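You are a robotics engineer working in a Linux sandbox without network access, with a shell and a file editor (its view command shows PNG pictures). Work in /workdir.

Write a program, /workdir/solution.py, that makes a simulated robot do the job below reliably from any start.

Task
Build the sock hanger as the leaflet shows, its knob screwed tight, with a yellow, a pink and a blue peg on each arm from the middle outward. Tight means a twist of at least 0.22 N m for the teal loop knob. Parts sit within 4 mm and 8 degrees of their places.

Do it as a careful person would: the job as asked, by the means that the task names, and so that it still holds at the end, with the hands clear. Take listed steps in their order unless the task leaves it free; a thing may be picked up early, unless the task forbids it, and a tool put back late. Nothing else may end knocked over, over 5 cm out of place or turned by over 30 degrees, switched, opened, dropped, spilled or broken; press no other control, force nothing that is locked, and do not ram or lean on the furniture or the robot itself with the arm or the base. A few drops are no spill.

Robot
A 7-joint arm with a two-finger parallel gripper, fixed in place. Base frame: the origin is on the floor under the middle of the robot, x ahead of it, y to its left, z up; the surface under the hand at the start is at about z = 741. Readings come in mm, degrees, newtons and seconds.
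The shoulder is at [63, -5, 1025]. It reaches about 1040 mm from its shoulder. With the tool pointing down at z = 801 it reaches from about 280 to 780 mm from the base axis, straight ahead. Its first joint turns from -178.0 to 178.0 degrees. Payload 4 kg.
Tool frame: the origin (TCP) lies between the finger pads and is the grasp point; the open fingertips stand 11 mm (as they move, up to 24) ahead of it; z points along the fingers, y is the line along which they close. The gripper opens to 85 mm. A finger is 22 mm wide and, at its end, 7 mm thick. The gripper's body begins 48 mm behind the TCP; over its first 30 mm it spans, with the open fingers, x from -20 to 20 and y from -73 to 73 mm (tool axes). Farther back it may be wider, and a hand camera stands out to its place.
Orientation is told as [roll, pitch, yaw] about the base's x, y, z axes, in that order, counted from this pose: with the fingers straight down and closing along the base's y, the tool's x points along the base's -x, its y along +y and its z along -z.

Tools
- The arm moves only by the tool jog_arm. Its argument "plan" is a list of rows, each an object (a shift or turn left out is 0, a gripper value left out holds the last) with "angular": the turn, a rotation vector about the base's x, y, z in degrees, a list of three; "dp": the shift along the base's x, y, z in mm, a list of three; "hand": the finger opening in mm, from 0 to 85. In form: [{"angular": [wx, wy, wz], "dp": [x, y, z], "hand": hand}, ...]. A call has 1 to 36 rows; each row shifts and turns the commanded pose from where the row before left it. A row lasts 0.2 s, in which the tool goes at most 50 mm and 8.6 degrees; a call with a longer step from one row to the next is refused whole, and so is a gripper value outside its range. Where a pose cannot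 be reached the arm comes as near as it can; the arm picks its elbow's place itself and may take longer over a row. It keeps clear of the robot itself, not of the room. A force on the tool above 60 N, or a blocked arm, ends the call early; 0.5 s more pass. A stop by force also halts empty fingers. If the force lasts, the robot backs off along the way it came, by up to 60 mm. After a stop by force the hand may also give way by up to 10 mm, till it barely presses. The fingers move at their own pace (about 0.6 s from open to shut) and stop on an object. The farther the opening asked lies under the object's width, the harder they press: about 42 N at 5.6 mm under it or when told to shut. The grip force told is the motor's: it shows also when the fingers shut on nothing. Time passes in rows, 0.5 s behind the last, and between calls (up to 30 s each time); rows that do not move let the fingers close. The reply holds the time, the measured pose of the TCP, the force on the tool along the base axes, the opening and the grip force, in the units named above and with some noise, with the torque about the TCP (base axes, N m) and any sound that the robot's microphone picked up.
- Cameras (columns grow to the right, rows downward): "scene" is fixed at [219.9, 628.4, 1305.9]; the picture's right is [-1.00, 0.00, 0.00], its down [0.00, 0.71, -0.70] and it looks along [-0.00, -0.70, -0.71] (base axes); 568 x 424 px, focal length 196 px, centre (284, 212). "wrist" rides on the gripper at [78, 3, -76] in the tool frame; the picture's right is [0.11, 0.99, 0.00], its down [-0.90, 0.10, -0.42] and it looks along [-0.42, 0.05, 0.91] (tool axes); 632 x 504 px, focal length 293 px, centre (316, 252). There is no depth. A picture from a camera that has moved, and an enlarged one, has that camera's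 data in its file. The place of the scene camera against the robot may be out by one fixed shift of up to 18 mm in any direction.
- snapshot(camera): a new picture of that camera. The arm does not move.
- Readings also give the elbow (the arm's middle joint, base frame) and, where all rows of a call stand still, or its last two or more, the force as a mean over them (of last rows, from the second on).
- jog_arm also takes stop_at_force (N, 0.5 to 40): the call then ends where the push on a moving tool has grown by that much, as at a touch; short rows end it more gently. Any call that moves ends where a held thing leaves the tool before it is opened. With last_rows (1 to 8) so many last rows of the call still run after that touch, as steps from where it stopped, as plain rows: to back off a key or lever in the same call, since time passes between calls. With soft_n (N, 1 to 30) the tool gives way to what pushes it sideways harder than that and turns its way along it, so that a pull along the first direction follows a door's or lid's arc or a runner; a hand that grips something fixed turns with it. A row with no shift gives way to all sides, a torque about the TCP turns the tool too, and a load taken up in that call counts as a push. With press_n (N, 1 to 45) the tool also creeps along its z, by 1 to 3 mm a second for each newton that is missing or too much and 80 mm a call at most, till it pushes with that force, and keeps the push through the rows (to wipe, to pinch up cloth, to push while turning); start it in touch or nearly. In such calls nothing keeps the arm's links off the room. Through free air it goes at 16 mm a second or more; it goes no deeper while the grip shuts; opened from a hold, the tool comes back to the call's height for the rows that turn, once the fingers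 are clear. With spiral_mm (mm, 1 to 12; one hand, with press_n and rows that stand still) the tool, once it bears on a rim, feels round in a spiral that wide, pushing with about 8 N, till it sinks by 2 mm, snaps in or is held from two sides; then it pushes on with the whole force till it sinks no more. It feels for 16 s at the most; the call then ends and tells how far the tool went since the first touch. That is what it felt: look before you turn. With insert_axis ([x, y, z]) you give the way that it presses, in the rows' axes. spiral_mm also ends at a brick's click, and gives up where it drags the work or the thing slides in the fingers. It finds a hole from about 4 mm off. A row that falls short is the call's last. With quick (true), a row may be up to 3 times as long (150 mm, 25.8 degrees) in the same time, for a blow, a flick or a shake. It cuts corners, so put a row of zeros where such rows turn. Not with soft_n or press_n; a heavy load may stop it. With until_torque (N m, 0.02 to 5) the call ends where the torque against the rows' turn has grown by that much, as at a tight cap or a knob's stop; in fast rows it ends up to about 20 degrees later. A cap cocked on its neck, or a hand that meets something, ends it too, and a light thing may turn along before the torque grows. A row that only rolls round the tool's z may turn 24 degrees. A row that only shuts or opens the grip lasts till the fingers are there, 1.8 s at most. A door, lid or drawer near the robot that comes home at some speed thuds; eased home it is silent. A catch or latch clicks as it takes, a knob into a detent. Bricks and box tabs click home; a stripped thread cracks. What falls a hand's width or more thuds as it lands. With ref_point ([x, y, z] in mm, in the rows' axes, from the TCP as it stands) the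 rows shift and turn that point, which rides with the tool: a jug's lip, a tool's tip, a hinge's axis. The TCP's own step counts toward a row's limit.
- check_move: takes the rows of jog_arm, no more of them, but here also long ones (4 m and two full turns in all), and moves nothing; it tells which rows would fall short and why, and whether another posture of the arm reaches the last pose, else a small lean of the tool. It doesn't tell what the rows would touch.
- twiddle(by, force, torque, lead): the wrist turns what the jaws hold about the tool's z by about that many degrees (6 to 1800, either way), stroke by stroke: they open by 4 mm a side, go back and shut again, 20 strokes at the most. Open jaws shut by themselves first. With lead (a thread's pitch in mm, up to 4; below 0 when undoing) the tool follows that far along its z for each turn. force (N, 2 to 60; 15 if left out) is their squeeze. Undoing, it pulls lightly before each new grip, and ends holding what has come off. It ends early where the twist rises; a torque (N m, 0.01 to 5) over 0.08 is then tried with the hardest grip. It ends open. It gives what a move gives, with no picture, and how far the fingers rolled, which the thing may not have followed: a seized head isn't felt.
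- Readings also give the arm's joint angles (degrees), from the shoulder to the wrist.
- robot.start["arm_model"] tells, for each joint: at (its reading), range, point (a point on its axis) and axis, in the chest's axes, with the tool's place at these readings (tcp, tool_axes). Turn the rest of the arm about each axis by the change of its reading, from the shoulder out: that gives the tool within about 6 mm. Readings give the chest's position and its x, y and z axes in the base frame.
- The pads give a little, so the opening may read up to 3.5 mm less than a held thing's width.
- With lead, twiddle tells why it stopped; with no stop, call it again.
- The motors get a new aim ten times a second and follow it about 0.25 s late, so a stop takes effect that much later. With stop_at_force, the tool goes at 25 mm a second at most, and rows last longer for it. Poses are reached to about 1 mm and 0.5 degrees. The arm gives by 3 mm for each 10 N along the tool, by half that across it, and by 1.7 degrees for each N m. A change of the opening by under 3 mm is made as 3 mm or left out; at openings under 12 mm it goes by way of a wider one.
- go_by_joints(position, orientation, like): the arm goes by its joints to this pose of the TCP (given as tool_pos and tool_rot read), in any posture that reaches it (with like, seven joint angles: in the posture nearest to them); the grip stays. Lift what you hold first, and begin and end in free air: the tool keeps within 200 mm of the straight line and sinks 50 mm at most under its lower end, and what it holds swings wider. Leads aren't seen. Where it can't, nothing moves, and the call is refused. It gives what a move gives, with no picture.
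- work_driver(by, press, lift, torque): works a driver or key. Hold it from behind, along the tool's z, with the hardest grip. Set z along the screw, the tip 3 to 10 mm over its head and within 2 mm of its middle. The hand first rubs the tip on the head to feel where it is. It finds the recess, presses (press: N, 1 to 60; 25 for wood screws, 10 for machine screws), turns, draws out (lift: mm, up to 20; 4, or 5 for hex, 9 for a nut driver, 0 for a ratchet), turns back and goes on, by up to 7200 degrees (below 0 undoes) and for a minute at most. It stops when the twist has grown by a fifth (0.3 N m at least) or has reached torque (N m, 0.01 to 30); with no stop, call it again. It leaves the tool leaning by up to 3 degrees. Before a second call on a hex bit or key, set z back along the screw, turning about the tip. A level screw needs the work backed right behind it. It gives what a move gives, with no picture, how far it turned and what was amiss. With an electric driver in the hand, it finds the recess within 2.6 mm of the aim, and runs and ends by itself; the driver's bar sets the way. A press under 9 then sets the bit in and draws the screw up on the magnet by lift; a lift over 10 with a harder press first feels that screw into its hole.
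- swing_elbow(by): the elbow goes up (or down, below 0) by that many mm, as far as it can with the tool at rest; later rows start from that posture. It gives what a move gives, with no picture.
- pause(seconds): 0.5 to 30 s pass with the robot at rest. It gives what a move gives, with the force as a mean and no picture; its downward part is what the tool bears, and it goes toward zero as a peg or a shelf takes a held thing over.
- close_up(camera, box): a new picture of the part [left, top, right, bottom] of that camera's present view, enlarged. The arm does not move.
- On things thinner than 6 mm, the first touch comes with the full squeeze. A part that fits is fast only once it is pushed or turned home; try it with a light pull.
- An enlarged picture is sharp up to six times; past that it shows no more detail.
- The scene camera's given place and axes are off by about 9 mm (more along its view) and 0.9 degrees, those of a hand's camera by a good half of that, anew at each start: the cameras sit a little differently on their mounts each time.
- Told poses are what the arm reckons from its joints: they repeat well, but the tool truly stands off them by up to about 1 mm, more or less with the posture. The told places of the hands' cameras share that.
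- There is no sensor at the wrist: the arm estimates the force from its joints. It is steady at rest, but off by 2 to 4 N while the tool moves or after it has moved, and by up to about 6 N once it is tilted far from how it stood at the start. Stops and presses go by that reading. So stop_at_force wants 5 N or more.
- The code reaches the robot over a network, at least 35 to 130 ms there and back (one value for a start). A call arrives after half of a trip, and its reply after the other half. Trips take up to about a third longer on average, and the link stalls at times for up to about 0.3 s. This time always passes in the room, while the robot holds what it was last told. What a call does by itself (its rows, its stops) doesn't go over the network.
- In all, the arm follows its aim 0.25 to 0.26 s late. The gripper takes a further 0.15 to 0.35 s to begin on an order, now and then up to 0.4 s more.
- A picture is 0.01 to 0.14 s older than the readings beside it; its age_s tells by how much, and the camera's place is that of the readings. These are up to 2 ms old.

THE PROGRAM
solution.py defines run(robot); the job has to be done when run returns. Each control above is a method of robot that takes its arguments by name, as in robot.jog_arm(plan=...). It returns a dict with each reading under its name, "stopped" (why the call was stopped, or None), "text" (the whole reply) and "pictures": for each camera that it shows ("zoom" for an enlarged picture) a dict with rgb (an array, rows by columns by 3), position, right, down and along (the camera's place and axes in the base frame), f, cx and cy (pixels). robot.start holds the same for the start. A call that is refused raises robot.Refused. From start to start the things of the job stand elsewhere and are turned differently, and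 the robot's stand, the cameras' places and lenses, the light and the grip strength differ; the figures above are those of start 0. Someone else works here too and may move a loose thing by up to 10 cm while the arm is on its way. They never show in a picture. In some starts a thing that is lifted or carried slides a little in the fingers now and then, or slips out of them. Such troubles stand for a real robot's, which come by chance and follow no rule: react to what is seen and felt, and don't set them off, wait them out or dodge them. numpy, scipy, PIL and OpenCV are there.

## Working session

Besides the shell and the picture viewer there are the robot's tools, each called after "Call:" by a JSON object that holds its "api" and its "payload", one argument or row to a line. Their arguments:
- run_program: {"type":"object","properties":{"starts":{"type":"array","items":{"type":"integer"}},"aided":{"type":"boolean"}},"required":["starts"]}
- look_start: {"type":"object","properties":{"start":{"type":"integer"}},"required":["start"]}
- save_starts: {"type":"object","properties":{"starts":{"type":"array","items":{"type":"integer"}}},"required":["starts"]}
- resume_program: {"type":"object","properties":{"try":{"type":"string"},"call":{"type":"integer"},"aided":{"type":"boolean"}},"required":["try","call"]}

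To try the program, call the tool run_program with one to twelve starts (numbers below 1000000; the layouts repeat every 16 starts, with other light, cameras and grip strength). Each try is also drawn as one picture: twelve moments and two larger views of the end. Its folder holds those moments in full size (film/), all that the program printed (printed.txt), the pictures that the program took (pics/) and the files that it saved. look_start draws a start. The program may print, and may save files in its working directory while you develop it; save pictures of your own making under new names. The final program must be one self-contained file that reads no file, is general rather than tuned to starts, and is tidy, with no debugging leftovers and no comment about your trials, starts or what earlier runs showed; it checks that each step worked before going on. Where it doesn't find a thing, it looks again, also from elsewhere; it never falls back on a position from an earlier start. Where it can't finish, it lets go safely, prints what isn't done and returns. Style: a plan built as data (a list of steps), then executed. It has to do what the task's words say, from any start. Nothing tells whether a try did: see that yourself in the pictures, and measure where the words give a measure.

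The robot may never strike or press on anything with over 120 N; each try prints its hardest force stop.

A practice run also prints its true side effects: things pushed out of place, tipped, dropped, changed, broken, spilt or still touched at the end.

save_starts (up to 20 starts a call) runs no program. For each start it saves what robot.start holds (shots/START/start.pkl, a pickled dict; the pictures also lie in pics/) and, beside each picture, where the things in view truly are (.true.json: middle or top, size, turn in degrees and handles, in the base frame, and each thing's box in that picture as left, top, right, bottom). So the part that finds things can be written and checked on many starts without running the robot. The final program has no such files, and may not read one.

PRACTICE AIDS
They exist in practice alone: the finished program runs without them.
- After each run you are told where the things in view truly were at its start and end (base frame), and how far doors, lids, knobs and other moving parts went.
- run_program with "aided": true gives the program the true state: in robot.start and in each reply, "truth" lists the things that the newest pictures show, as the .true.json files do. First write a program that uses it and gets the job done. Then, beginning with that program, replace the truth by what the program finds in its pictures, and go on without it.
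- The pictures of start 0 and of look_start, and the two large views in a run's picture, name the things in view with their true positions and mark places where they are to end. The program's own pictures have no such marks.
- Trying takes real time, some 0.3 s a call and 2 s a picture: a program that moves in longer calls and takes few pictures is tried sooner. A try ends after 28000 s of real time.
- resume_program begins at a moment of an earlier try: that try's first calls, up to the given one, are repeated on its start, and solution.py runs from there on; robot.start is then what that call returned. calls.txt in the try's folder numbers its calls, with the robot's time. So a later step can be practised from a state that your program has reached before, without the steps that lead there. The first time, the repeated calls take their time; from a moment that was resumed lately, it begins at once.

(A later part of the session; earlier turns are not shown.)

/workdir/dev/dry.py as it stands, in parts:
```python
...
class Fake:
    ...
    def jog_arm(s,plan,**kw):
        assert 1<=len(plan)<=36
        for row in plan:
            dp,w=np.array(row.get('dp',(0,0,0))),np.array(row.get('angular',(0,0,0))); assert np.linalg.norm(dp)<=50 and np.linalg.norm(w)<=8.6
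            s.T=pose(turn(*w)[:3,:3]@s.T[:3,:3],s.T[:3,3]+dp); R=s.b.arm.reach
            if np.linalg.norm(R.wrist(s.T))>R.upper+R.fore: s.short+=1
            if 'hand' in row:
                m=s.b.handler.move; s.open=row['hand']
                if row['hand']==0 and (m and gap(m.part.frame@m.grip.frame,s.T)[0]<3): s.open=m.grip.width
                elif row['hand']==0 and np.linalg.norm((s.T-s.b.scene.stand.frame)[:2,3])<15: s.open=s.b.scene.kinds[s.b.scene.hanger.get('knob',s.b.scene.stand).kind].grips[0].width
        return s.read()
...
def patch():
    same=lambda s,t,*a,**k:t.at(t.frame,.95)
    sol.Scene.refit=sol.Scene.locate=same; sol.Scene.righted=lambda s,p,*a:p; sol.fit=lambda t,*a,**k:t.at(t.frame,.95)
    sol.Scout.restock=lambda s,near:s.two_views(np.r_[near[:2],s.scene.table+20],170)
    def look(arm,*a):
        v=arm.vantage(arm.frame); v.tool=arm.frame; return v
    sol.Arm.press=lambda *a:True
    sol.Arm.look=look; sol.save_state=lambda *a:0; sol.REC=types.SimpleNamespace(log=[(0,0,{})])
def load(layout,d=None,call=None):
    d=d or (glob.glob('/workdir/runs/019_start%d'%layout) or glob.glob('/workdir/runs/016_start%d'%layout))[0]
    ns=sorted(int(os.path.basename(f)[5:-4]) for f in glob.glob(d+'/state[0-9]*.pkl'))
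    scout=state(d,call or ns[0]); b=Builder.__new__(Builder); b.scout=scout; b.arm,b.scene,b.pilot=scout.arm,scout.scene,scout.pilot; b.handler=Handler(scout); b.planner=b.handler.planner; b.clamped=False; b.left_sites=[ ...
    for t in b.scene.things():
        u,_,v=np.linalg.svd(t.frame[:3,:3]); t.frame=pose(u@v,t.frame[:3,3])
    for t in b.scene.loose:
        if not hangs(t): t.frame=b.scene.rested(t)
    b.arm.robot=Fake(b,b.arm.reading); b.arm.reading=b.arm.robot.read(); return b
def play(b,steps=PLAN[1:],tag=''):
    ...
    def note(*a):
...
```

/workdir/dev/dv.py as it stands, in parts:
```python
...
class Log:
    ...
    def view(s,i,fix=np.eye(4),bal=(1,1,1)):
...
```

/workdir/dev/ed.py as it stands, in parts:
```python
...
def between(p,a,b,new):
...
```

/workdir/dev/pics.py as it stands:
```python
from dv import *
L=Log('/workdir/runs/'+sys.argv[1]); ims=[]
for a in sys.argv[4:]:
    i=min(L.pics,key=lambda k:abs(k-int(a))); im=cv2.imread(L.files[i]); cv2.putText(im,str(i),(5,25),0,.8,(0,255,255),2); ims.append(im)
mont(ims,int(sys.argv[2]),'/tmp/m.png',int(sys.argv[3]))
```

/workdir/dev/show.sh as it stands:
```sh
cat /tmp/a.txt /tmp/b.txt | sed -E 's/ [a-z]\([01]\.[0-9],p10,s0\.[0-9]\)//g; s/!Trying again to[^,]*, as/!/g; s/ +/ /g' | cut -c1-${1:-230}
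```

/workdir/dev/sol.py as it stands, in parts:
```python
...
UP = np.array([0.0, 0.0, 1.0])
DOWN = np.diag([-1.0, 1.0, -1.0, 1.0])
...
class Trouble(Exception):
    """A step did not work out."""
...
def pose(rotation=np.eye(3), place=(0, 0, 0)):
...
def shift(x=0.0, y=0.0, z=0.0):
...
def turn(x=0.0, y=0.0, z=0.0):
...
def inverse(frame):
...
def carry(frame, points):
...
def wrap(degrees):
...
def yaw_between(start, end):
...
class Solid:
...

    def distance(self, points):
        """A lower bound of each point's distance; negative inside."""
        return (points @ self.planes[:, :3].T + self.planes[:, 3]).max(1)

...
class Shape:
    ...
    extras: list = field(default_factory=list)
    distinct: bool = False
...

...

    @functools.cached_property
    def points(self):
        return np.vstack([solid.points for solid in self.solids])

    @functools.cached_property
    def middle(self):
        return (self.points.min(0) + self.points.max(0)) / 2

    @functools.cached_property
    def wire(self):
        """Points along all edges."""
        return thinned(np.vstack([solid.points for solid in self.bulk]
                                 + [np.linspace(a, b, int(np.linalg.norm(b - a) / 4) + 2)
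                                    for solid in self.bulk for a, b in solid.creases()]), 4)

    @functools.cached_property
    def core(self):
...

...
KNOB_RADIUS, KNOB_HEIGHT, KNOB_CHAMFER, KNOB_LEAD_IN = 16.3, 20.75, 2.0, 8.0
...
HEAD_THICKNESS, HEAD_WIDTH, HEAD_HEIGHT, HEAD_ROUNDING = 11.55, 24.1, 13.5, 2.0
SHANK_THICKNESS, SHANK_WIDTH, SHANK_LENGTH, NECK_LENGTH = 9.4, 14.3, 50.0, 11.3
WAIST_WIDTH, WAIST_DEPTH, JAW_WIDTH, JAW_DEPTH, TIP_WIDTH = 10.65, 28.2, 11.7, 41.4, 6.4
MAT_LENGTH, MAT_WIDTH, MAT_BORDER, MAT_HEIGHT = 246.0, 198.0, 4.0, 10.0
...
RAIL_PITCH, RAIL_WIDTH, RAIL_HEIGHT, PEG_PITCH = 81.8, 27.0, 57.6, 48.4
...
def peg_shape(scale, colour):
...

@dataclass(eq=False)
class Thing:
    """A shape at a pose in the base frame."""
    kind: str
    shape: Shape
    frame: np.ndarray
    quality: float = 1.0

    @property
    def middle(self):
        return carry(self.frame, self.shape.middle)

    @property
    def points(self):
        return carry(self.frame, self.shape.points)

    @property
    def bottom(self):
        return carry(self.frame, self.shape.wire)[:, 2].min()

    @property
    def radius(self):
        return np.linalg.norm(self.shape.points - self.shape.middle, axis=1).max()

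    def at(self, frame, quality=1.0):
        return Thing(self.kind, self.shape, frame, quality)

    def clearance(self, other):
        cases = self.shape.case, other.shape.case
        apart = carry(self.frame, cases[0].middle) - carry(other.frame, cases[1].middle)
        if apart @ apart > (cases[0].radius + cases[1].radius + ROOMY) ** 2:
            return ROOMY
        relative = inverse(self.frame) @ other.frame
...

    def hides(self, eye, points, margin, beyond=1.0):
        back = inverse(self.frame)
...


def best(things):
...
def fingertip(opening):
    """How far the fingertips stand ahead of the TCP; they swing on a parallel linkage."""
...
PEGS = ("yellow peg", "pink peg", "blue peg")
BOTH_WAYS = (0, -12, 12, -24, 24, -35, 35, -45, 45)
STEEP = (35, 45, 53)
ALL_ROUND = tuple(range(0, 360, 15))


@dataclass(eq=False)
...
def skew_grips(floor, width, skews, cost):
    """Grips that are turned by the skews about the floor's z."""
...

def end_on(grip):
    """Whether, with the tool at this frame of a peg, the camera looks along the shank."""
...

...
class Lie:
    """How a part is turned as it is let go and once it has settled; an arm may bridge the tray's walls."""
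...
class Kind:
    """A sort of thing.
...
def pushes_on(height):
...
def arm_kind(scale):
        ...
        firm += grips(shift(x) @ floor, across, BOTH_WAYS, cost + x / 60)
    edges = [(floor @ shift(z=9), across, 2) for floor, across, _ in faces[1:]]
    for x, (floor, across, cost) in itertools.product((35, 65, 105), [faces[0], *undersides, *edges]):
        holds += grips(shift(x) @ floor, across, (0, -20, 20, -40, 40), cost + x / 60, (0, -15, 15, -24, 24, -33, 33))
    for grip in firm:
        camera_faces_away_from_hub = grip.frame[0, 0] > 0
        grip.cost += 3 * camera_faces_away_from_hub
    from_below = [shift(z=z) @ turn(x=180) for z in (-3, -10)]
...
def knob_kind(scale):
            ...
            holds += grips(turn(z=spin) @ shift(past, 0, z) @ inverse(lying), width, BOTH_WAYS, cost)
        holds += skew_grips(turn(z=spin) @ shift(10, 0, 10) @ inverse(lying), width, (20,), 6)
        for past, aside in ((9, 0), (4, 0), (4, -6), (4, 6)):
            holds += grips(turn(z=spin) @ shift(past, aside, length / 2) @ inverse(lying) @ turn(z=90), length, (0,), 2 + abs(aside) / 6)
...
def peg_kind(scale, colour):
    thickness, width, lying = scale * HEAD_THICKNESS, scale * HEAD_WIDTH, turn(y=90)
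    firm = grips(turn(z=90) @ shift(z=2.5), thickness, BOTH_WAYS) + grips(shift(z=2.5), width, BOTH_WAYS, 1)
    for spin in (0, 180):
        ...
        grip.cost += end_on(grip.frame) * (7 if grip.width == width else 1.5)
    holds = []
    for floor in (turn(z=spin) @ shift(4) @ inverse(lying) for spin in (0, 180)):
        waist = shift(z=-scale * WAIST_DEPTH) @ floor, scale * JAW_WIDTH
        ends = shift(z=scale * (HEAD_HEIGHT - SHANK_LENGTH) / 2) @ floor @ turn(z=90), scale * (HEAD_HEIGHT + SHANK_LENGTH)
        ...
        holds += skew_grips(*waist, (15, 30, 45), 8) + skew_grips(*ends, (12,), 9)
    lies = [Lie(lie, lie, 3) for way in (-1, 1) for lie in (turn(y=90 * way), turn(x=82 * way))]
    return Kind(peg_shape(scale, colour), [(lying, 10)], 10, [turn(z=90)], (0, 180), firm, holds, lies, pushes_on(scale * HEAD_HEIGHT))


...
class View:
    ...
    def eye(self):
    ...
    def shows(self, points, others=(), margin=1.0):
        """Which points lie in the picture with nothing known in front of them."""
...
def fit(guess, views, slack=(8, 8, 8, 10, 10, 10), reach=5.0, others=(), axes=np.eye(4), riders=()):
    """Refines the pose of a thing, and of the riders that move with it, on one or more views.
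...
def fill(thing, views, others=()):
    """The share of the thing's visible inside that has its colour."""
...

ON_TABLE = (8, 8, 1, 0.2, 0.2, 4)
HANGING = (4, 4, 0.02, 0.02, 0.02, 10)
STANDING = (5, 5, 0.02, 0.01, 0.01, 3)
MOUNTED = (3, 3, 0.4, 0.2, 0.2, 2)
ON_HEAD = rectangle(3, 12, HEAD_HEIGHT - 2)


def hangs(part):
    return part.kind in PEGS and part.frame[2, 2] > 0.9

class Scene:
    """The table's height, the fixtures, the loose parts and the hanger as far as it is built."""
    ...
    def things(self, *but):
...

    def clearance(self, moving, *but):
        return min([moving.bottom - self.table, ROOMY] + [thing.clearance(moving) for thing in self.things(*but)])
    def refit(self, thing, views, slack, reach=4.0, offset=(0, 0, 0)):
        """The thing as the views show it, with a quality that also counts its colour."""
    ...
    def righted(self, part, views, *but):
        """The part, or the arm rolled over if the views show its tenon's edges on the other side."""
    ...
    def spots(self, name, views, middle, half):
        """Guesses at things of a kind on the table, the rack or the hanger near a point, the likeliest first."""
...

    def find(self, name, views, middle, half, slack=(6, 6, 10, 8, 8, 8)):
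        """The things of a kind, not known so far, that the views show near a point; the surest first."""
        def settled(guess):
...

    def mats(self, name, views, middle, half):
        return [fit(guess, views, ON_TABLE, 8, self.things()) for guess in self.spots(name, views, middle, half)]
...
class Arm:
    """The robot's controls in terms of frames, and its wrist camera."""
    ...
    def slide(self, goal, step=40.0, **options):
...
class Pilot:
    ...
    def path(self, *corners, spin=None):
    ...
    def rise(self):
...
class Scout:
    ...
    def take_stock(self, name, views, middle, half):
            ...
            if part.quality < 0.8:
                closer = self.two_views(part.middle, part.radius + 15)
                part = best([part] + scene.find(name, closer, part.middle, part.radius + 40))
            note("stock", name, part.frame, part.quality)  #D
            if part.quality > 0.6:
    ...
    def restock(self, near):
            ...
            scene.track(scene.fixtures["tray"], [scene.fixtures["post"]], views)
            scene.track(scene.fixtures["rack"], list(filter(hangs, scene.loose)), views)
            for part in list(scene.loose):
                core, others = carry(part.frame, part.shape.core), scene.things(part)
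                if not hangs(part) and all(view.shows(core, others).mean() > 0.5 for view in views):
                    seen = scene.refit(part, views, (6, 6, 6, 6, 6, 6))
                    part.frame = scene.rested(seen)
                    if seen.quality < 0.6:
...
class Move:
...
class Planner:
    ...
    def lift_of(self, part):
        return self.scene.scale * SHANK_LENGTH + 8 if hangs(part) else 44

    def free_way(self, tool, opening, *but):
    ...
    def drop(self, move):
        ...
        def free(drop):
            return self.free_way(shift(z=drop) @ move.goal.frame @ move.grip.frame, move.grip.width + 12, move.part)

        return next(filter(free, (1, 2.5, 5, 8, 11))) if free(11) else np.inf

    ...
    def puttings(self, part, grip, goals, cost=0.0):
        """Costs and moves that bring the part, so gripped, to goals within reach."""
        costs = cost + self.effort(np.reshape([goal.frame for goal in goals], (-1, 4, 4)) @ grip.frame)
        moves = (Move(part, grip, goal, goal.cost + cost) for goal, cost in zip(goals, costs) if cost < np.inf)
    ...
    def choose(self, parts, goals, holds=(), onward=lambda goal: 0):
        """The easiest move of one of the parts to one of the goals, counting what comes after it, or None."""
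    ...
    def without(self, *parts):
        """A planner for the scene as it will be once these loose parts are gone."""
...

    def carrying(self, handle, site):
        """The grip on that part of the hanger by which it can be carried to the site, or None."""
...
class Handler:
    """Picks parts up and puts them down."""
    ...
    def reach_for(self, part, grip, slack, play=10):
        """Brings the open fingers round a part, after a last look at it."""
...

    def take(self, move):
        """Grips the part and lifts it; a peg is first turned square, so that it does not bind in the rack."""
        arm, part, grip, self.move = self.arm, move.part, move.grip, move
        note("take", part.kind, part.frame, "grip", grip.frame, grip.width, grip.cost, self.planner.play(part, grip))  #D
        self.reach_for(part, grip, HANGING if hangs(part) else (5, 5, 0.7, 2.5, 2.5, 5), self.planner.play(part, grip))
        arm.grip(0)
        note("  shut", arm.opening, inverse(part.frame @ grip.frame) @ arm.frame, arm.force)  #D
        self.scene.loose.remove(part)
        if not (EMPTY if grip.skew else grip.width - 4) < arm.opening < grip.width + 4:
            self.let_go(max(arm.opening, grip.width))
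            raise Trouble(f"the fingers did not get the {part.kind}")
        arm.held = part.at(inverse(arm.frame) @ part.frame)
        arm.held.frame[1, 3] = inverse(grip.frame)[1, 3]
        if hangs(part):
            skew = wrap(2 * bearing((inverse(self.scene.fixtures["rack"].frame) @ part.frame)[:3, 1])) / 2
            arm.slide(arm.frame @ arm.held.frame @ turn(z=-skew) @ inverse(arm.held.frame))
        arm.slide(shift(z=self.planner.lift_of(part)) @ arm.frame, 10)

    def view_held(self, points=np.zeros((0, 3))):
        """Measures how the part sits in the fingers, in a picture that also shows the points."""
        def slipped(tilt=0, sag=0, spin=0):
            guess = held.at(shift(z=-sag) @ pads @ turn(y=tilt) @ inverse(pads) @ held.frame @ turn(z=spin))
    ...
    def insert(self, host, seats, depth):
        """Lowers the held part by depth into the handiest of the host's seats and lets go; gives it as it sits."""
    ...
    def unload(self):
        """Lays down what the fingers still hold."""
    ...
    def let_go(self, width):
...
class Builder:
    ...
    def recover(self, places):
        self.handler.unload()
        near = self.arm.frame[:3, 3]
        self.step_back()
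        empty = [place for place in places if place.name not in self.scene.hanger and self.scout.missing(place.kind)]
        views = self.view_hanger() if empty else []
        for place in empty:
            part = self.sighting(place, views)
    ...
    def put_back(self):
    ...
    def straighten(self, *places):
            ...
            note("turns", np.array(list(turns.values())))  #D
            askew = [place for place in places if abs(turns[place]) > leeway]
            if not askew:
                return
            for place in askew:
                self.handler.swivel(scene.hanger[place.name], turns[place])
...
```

View /tmp/m.png

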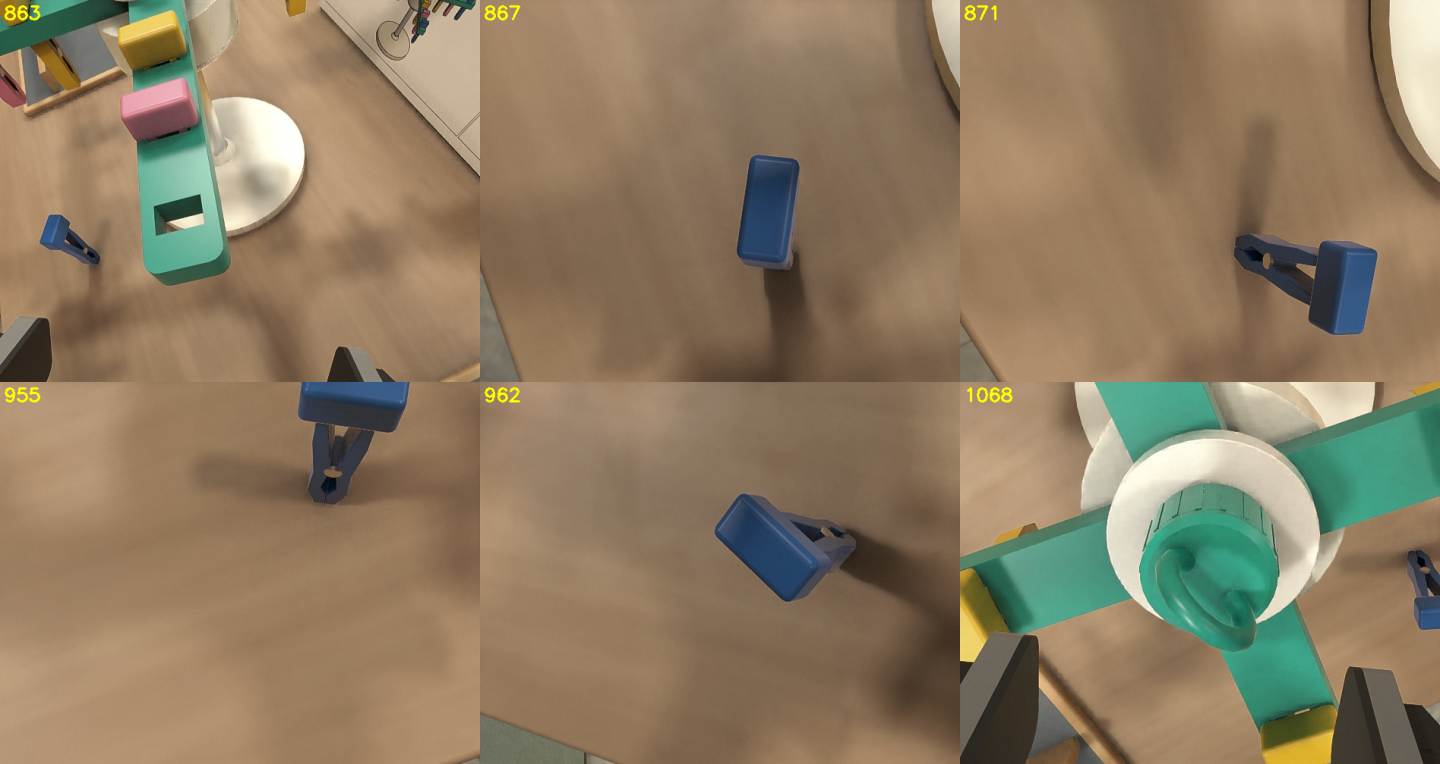

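```bash
cd /workdir && cat > /tmp/e3.py <<'E'
import sys; sys.path.insert(0,'dev'); from ed import *
# shapes
sub(10,'''    def distance(self, points):
        """How near''','''    @functools.cached_property
    def jolts(self):
        """Shifts and turns that each move it by some 8 mm."""
        pivot, axes = shift(*self.core.mean(0)), np.vstack([np.eye(3), -np.eye(3)])
        levers = (np.linalg.norm(np.cross(self.points - pivot[:3, 3], axis), axis=1).mean() for axis in axes)
        return ([shift(*8 * axis) for axis in axes]
                + [pivot @ turn(*np.degrees(7 / lever) * axis) @ inverse(pivot) for axis, lever in zip(axes, levers)])

    def distance(self, points):
        """How near''')
sub(10,'''    def hides(self, eye, points, margin, beyond=1.0):''','''    def contains(self, points):
        points = carry(inverse(self.frame), points)
        return np.any([solid.distance(points) < 0 for solid in self.shape.bulk], 0)

    def hides(self, eye, points, margin, beyond=1.0):''')
# kinds
between(15,'@dataclass(eq=False)\nclass Grip','def end_on','''@dataclass(eq=False)
class Grip:
    """The tool's frame in a part's frame; a part that is met askew turns into a square grip as the fingers close."""
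    frame: np.ndarray
    width: float
    cost: float
    square: "Grip" = None

    @property
    def closed(self):
        return self.square or self


def grips(floor, width, tilts, cost=0.0):
    """Grips from above that close along the y of the frame floor, reach down to its origin and lean about that y."""
    found = []
    for tilt, flip in itertools.product(tilts, (0, 180)):
        corner = 11 * np.sin(np.radians(tilt))
        frame = floor @ shift(corner, 0, abs(corner)) @ turn(y=-tilt) @ turn(z=flip) @ DOWN @ shift(z=-fingertip(width))
        found.append(Grip(frame, width, cost + (tilt / 45) ** 2))
    return found


def askew(squares, pivot, breadth, skews):
    """The grips turned both ways about the z of the frame pivot, on a part whose faces at the pads are that broad."""
    return [Grip(pivot @ turn(z=way) @ inverse(pivot) @ grip.frame,
                 grip.width * np.cos(np.radians(skew)) + breadth * np.sin(np.radians(skew)),
                 grip.cost + skew / 10 + CHANCY * (skew > 25), grip)
            for grip in squares for skew in skews for way in (-skew, skew)]


''')
sub(15,'ALL_ROUND = tuple(range(0, 360, 15))\n','ALL_ROUND = tuple(range(0, 360, 15))\nCHANCY = 12.0\n')
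between(15,'    edges = [(floor @ shift(z=9)','    for grip in firm:\n        camera','''    edges = [(floor @ shift(z=9), across, 2) for floor, across, _ in faces[1:]]
    for x, (floor, across, cost) in itertools.product((35, 65, 105), faces + undersides + edges):
        squares = grips(shift(x) @ floor, across, (0, -20, 20, -40, 40), cost + x / 60)
        cants = (10, 18) if across == width else (15, 25, 35) if cost > 1 else (45, 55)
        holds += squares + askew(squares, shift(z=height / 2) @ turn(y=90), width + height - across, cants)
''')
sub(15,'''        holds += skew_grips(turn(z=spin) @ shift(10, 0, 10) @ inverse(lying), width, (20,), 6)
''','''        floor = turn(z=spin) @ shift(10, 0, 10) @ inverse(lying)
        holds += askew(grips(floor, width, FEW_WAYS, CHANCY), floor, scale * KNOB_HEIGHT + 12, (20,))
''')
sub(15,'STEEP = (35','FEW_WAYS = (0, -24, 24, -45, 45)\nSTEEP = (35')
between(15,'        waist = shift(z=-scale * WAIST_DEPTH)','    lies = [Lie(lie, lie, 3)','''        waist, ends = shift(z=-scale * WAIST_DEPTH) @ floor, shift(z=scale * HEAD_HEIGHT - length / 2) @ floor @ turn(z=90)
        holds += grips(waist, scale * JAW_WIDTH, BOTH_WAYS, 5) + grips(ends, length, (*BOTH_WAYS, -6, 6), 6)
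        holds += askew(grips(waist, scale * JAW_WIDTH, FEW_WAYS, 7), waist, 36, (15, 30, 45))
        holds += askew(grips(ends, length, FEW_WAYS, CHANCY), ends, 38, (12,))
''')
sub(15,'''    thickness, width, lying = scale * HEAD_THICKNESS, scale * HEAD_WIDTH, turn(y=90)
''','''    thickness, width, length = scale * HEAD_THICKNESS, scale * HEAD_WIDTH, scale * (HEAD_HEIGHT + SHANK_LENGTH)
    lying = turn(y=90)
''')
sub(15,'''    return Kind(peg_shape(scale, colour), [(lying, 10)], 10, [turn(z=90)], (0, 180), firm, holds, lies, pushes_on(scale * HEAD_HEIGHT))
''','''    return Kind(peg_shape(scale, colour), [(lying, 10), (turn(), 36), (turn(y=180), 36)], 10, [turn(z=90)], (0, 180),
                firm, holds, lies, pushes_on(scale * HEAD_HEIGHT))
''')
sub(15,'''    holds = []
    for floor in (turn(z=spin) @ shift(4)''','''    holds = grips(shift(z=-scale * WAIST_DEPTH - 6) @ turn(y=180), scale * JAW_WIDTH, (*BOTH_WAYS, -53, 53), 5)
    for floor in (turn(z=spin) @ shift(4)''')
# scene
between(30,'def hangs(part)','class Scene','')
sub(30,'''    def clearance(self, moving, *but):''','''    def hangs(self, part):
        """Whether the part is a peg in the rack."""
        above = part.frame[2, 3] - self.table - self.scale * (MAT_HEIGHT + RAIL_HEIGHT)
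        return part.kind in PEGS and part.frame[2, 2] > 0.9 and above > -4

    def clearance(self, moving, *but):''')
between(30,'    def find(self, name','    def mats(','''    def settled(self, guess, views, *but):
        """The guess at a loose part, refitted; it loses in quality as far as it sinks into the table or other things."""
        others = self.things(*but)
        thing = fit(fit(guess, views, ANYHOW, 5, others), views, ANYHOW, 3, others)
        core = carry(thing.frame, thing.shape.core)
        sunk = np.any([core[:, 2] < self.table - 2] + [other.contains(core + 2 * UP) for other in others], 0).mean()
        return thing.at(thing.frame, thing.quality * min(1, 1.15 * fill(thing, views, others)) * max(0, 1 - 1.5 * sunk))

    def polished(self, thing, views, *but):
        """Fits a doubtful part anew from poses round about, for as long as that helps."""
        while 0.3 < thing.quality < 0.85:
            other = best(self.settled(thing.at(thing.frame @ jolt), views, *but) for jolt in thing.shape.jolts)
            if other.quality < thing.quality + 0.04:
                break
            thing = other
        return thing

    def find(self, name, views, middle, half):
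        """The things of a kind, not known so far, that the views show near a point; the surest first."""
        def covers(front, thing):
            core = carry(thing.frame, thing.shape.core)
            return np.mean([front.hides(view.eye, core, 2, beyond=9) for view in views]) > 0.45

        tried, found = [], []
        for guess in self.spots(name, views, middle, half):
            if sum(covers(thing, guess) * (1 + 4 * (thing.quality > 0.75)) for thing in tried) < 8:
                tried.append(self.settled(guess, views))
        for thing in sorted(tried, key=lambda thing: -thing.quality):
            if thing.quality > 0.3 and not any(covers(better, thing) for better in found):
                twins = [self.settled(thing.at(thing.frame @ twin), views) for twin in self.kinds[name].twins]
                found.append(self.righted(self.polished(best([thing] + twins), views), views))
        return sorted(found, key=lambda thing: -thing.quality)

''')
sub(30,'ON_TABLE = (8','# How far, along and about the base axes, a thing may lie off its expected pose.\nANYHOW = (6, 6, 10, 8, 8, 8)\nON_TABLE = (8')
sub(30,'ON_HEAD =','\nON_HEAD =')
# scout
sub(60,'''                part = best([part] + scene.find(name, closer, part.middle, part.radius + 40))
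''','''                part = best([scene.settled(part, closer)] + scene.find(name, closer, part.middle, part.radius + 40))
''')
sub(60,'part.radius + 15)','part.radius + 25)')
sub(60,'filter(hangs,','filter(scene.hangs,')
sub(60,'''not hangs(part) and all(view.shows(core, others).mean() > 0.5 for view in views):
                    seen = scene.refit(part, views, (6, 6, 6, 6, 6, 6))
''','''not scene.hangs(part) and all(view.shows(core, others).mean() > 0.5 for view in views):
                    seen = scene.polished(scene.settled(part, views, part), views, part)
''')
# planner
sub(65,'if hangs(part)','if self.scene.hangs(part)')
sub(65,'''            return self.free_way(shift(z=drop) @ move.goal.frame @ move.grip.frame, move.grip.width + 12, move.part)

''','''            return self.free_way(shift(z=drop) @ move.goal.frame @ grip.frame, grip.width + 12, move.part)

        grip = move.grip.closed
''')
sub(65,'(-1, 4, 4)) @ grip.frame)','(-1, 4, 4)) @ grip.closed.frame)')
between(65,'''        @functools.cache
        def onward(stop, stops_left):''','    def carrying(','''        @functools.cache
        def onward(stop, stops_left):
            if stops_left:
                better = [other for other in stops if other.cost < max(stop.cost, 4)]
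                move = later.choose([part.at(stop.settled)], better, safe, lambda other: onward(other, stops_left - 1))
            else:
                move = later.choose([part.at(stop.settled)], goals)
            return np.inf if move is None else 0 if stops_left else move.cost / 2

        later, stops, holds = (later or self).without(part), self.stops(part), self.scene.kinds[part.kind].holds
        safe = [hold for hold in holds if hold.cost < CHANCY]
        moves = (self.choose([part], stops, first, functools.partial(onward, stops_left=count))
                 for first, count in ((safe, 0), (safe, 1), (holds, 0), (holds, 1), (holds, 2)))
        return next(filter(None, moves), None)

''')
# handler
between(70,'    def take(self, move):','    def view_held(','''    def take(self, move):
        """Grips the part and lifts it; a peg is first turned square, so that it does not bind in the rack."""
        arm, scene, part, grip = self.arm, self.scene, move.part, move.grip
        note("take", part.kind, part.frame, "grip", grip.frame, grip.width, grip.cost, self.planner.play(part, grip))  #D
        self.reach_for(part, grip, HANGING if scene.hangs(part) else RESTING, self.planner.play(part, grip))
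        arm.grip(0)
        note("  shut", arm.opening, inverse(part.frame @ grip.frame) @ arm.frame, arm.force)  #D
        scene.loose.remove(part)
        if not grip.closed.width - 4 < arm.opening < grip.width + 4:
            grip.cost += 2
            self.let_go(max(arm.opening, grip.width))
            raise Trouble(f"the fingers did not get the {part.kind}")
        self.move = Move(part, grip.closed, move.goal)
        arm.held = part.at(inverse(grip.square.frame) if grip.square else inverse(arm.frame) @ part.frame)
        arm.held.frame[1, 3] = inverse(grip.closed.frame)[1, 3]
        if scene.hangs(part):
            skew = wrap(2 * yaw_between(scene.fixtures["rack"].frame, part.frame) + 180) / 2
            arm.slide(arm.frame @ arm.held.frame @ turn(z=-skew) @ inverse(arm.held.frame))
        arm.slide(shift(z=self.planner.lift_of(part)) @ arm.frame, 10)

''')
sub(70,'        if hangs(part):\n            self.insert','        if scene.hangs(part):\n            self.insert')
sub(30,'HANGING = (4','RESTING = (5, 5, 0.7, 2.5, 2.5, 5)\nHANGING = (4')
sub(80,'''        self.handler.unload()
        self.pilot.rise()
        self.arm.grip(85)
        self.arm.slide''','''        self.handler.unload()
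        with contextlib.suppress(Trouble):
            self.put_back()
        self.pilot.rise()
        self.arm.grip(85)
        self.arm.slide''')
sub(80,'''            askew = [place for place in places if abs(turns[place]) > leeway]
            if not askew:
                return
            for place in askew:''','''            crooked = [place for place in places if abs(turns[place]) > leeway]
            if not crooked:
                return
            for place in crooked:''')
sub('/workdir/dev/dry.py','not hangs(t)','not b.scene.hangs(t)')
sub('/workdir/dev/dry.py','m=s.b.handler.move;','m=getattr(s,"move",None);')
sub('/workdir/dev/dry.py','s.open=m.grip.width','s.open=m.grip.closed.width')
sub('/workdir/dev/dry.py','    sol.Arm.press=','    take=sol.Handler.take\n    def take2(h,m): h.arm.robot.move=m; return take(h,m)\n    sol.Handler.take=take2\n    sol.Arm.press=')
E
python3 /tmp/e3.py && grep -n "hangs(" src/*.py | grep -v "scene.hangs\|def hangs"; (python3 dev/dry2.py 0 1 0 1 2 3 4 5 6 7 >/tmp/a.txt 2>&1 & python3 dev/dry2.py 0 1 8 9 10 11 12 13 14 15 >/tmp/b.txt 2>&1; wait; sh dev/show.sh 200); awk -F'[][]' '$2>=525 && $2<=700' runs/028_start58/out.txt | grep -E "take|shut|stock|set down|held|Try|seen" | cut -c1-150 | head -40
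```

```text
0/0 ok 14s short 0
1/0 ok 12s short 0 k(0.6,p5,s0.0)
2/0 ok 14s short 0 a(1.3,p2.5,s0.1) a(3.7,p10,s0.2) DOWN[493 586 777 0 0 -4]
3/0 ok 12s short 0 a(0.8,p2.5,s0.0) a(0.8,p3.5,s0.0) a(3.0,p10,s0.0) b(8.3,p10,s0.0)
4/0 ok 24s short 0 DOWN[637 168 750 0 0 -5] a(0.0,p7,s0.0) a(1.4,p2.5,s0.0) DOWN[518 508 786 0 0 -5]
5/0 ok 15s short 0 DOWN[ 565 506 776 -174 90 0]
6/0 ok 17s short 0 DOWN[554 257 742 82 0 43] a(2.0,p10,s0.0) k(1.0,p7,s0.0) b(2.6,p10,s0.0)
7/0 ok 11s short 0 a(0.0,p3.5,s0.0)
8/0 ok 14s short 0 a(0.1,p2.5,s0.0) a(0.1,p2.5,s0.0) a(2.9,p10,s0.0) DOWN[451 528 787 0 0 -8]
9/0 ok 13s short 0 a(0.0,p2.5,s0.0) a(2.4,p10,s0.3) DOWN[455 461 768 0 0 -16]
10/0 ok 35s short 0 a(0.1,p7,s0.0) a(2.9,p10,s0.0) DOWN[477 470 776 0 0 -4] k(15.0,p10,s0.7) DOWN[503 365 757 64 90 0] DOWN[549 483 766 94 90 0]
11/0 ok 17s short 0 a(3.7,p10,s0.0) DOWN[467 611 778 0 0 -9] DOWN[538 578 767 131 -90 0]
12/0 ok 18s short 0 DOWN[ 547 123 762 90 60 -177] a(0.1,p7,s0.0)
13/0 ok 14s short 0 a(0.3,p2.5,s0.0) DOWN[461 544 785 0 0 7] DOWN[461 544 785 0 0 7] p(0.3,p10,s1.0)
14/0 ok 13s short 0 a(19.3,p10,s0.0) DOWN[550 555 784 40 0 176] a(3.1,p10,s0.0)
15/0 ok 13s short 0 a(3.1,p10,s0.3) DOWN[482 529 776 0 0 -3]
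[526]   shut 11.20 [ 0.1 -0.1 -0.4  0.4  0.1  0.1] [ 0.34 -0.11  0.41]
[530] Trying again to hang a pink peg in each middle slot, as the pink peg slipped out of the fingers.
[543] stock pink peg [545.9 171.3 745.8  50.6  87.5  95.7] 0.93
[543] take pink peg [496.3 -49.8 804.8   0.   -0.1  90.3] grip [   0.     0.    26.5 -180.     0.   -90. ] 11.13 0.00 10
[549]   seen [-0.8 -0.3  0.   0.  -0.   0.1] 1.00
[554]   shut 11.20 [-0.   0.2  0.   0.1  0.1  0. ] [-1.25 -0.42  0.89]
[561]   held [-0.8 -0.1 -0.1 -0.2 -0.   0. ] 0.86 11.20 
[563]   held [-0.   0.  -0.   0.  -0.2 -0. ] 0.86 11.20 
[576] take pink peg [574.9  -2.8 804.9   0.   -0.1  90.3] grip [   0.     0.    26.5 -180.     0.   -90. ] 11.13 0.00 10
[582]   seen [-1.  -0.1  0.  -0.  -0.  -3.2] 1.00
[587]   shut 11.20 [-0.5  0.5 -0.4 -0.1 -0.4  0.2] [-0.01  0.48  0.31]
[594]   held [-0.6 -0.7  0.7  0.3  0.1  0. ] 0.87 11.20 
[596]   held [-0.2 -0.6  0.7  0.4 -0.2  0.1] 0.89 11.20 
[609] take pink peg [ 654.4 -142.4  804.6    0.    -0.1   90.3] grip [   0.     2.7   28.3 -180.   -12.   -90. ] 11.13 0.07 10
[614]   seen [-0.4 -0.3  0.  -0.  -0.  -9.9] 1.00
[619]   shut 11.20 [-0.2  0.   0.2  0.3 -0.1 -0. ] [-0.56 -0.28  1.11]
[626]   held [-0.6 -0.6  0.4  0.1 -0.6  0. ] 0.80 11.20 
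[628]   held [-0.1 -0.1  0.2  0.1 -0.2 -0.1] 0.76 11.20 
[642] take pink peg [545.9 171.3 746.2  50.6  87.5  95.7] grip [-20.6  -2.4 -35.9  20.8 -43.1 165.5] 19.52 9.75 10
[651]   seen [ 0.2 -1.4 -0.6  0.1  0.5 -2.2] 0.90
[656]   shut 12.80 [ 0.8  0.4 -0.2 -0.2  0.1 -0.4] [-0.32  1.35 -1.6 ]
[657] set down [558.4 600.6 755.6 -85.5  90.    0. ]
[661]   held [-0.5  1.   0.4 -0.5  0.2  0.4] 0.17 12.80 
[672] stock pink peg [549.9 602.6 754.2  17.6  88.9 120.3] 0.95
[672] take pink peg [549.9 602.6 754.8  17.6  88.9 120.3] grip [-22.1   0.    1.6   0.   66.    0. ] 23.22 4.28 7
[677]   seen [-0.5  0.2  0.4 -0.2  0.  -0.3] 0.92
[682]   shut 23.20 [-0.3 -0.2 -0.3  0.1 -0.4 -0. ] [ 1.09  0.32 -0.59]
[683] set down [501.9 333.  746.3 124.5  90.    0. ]
[687]   held [ 0.4  0.7 -0.7  0.1 -0.1 -0.1] 0.77 23.20 
```

```bash
cd /workdir && for x in 019_13:100 019_2:78 021_9:137 024_40:138 024_42:170 028_57:193 028_58:223 019_10:165 019_11:129 020_2:138 026_47:102 028_62:129 028_63:151 020_1:156 024_42:251; do r=${x%%_*}; s=${x#*_}; n=${s#*:}; s=${s%%:*}; echo "== $x"; awk -F'[][]' -v n=$n '$2>n && $2<n+40' runs/${r}_start$s/out.txt | grep -E "shut|held" | head -2 | cut -c1-110; done; cd dev; python3 calls.py 028_start46 160 164 | cut -c1-200; python3 pics.py 028_start58 3 450 651 661 672
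```

```text
== 019_13:100
[112]   shut 25.90 [-0.3  0.2 -0.7  0.3 -0.6  0. ] [-0.56 -0.54 -2.16]
[118]   held [ 0.1 -1.4 -0.4  0.3 -0.   0.3] 1.00 25.90
== 019_2:78
[88]   shut 25.60 [ 0.2  0.5  0.3  0.4 -0.3 -0.2] [-0.39 -3.15 -0.32]
[95]   held [ 0.7 -0.9 -0.8 -0.1 -0.3 -0.1] 0.99 25.60
== 021_9:137
[148]   shut 27.10 [-0.2  1.  -1.2 -0.4 -0.1 -0.1] [-0.35  1.02  1.47]
[153]   held [-0.2 -2.1  0.2  1.3 -0.1 -0.1] 0.98 27.10 
== 024_40:138
[148]   shut 26.90 [-1.9  1.1 -1.7 -0.   0.1  0.3] [-0.17 -2.61  0.93]
[153]   held [ 0.5 -1.1 -0.2  1.1 -0.4  0.7] 0.22 26.50 
== 024_42:170
[180]   shut 26.00 [ 0.5 -0.  -1.2 -0.1 -0.3 -0.2] [1.63 0.9  0.26]
[185]   held [ 0.1  1.4 -0.1 -1.9 -0.2  0.9] 0.97 26.00 
== 028_57:193
[203]   shut 27.30 [ 0.2  0.8 -1.1 -0.2 -0.1  0.1] [1.28 2.38 0.74]
[208]   held [ 0.  -1.9 -0.4  0.4 -0.1 -0.1] 1.00 27.30 
== 028_58:223
[234]   shut 26.00 [ 0.1 -0.  -0.3  0.1 -0.1  0.1] [-0.63 -0.45  0.35]
[239]   held [ 0.6 -0.7 -0.  -0.3  0.1 -0.5] 0.96 26.00 
== 019_10:165
[175]   shut 26.50 [-0.1  0.1  0.1  0.  -0.2 -0.3] [-0.84  1.01  0.63]
[181]   held [-0.4 -0.7 -0.  -0.2  0.1 -0.1] 0.38 26.50
== 019_11:129
[139]   shut 28.40 [ 0.2 -0.  -0.6 -0.2 -0.1 -0.1] [0.58 0.24 0.47]
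[148]   held [-0.6  0.8 -0.2 -1.5  0.   1.1] 0.95 28.40
== 020_2:138
[148]   shut 26.90 [-0.  -0.6 -0.8  0.   0.3  0.2] [-0.21 -2.21 -0.03]
[153]   held [-0.5 -0.3 -0.4 -0.3  0.1 -0.3] 0.48 26.90 
== 026_47:102
[112]   shut 27.70 [-0.1 -0.  -0.8  0.2 -0.3  0. ] [-0.74 -2.01 -0.22]
[117]   held [-0.4 -0.5  0.3  0.2  0.2 -0.2] 0.49 27.70 
== 028_62:129
[139]   shut 27.10 [ 0.1 -0.9 -0.6  0.  -0.2  0.1] [-0.57  0.72  0.72]
[144]   held [ 0.5  1.3  0.1  0.3 -0.1 -1.2] 0.52 27.10 
== 028_63:151
[161]   shut 28.10 [ 0.7 -0.4 -0.7  0.1 -0.  -0.2] [-1.05  0.49  2.8 ]
[166]   held [-0.  -0.5 -0.2 -0.4  0.   0. ] 0.58 28.10 
== 020_1:156
[167]   shut 14.00 [ 0.   1.  -1.8 -0.3  0.1 -0. ] [-1.05 -0.12  1.92]
== 024_42:251
[261]   shut 35.60 [ 0.3 -0.2 -0.7 -0.2 -0.  -0.1] [ 1.56 -0.21  0.03]
[266]   held [ -0.2  -0.    0.4  -0.3   1.  104.1] 0.78 35.60 
160 jog_ 5 [  4.6   4.3 -12.1] {'stop_at_force': 7.0} -> [473.5, 710.3, 798.6] [-23.7, 13.5, 159.7] F [-0.4, -0.95, 3.33] T [-0.26, 0.08, 0.18] o 31.3 j [ 73  70  32  41 -25  48 -72]  
161 jog_ 5 [  4.9   3.8 -12.8] {'stop_at_force': 7.0} -> [478.1, 714.9, 787.5] [-24.3, 13.2, 159.2] F [-0.6, -1.02, 4.93] T [0.16, 0.02, 0.17] o 31.6 j [ 72  72  32  40 -26  47 -72]  
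162 jog_ 4 [ 1.6  0.4 -5.2] {'stop_at_force': 7.0} -> [479.8, 717.6, 786.0] [-24.0, 13.3, 159.6] F [-0.13, 0.26, 7.84] T [0.2, 0.15, 0.12] o 31.9 j [ 72  73  32  38 -26  48 -72]  
163 jog_ 3 [0. 0. 0.]  -> [479.5, 717.8, 790.2] [-24.4, 13.3, 159.6] F [-1.19, -0.04, 9.55] T [0.27, 0.01, 0.09] o 11.6 j [ 72  72  32  38 -26  48 -72]  
164 jog_ 3 [0. 0. 0.]  -> [479.5, 717.8, 790.2] [-24.4, 13.2, 159.6] F [-1.62, -1.71, 2.69] T [0.09, -0.1, 0.08] o 34.5 j [ 72  72  32  38 -26  48 -72]  
```

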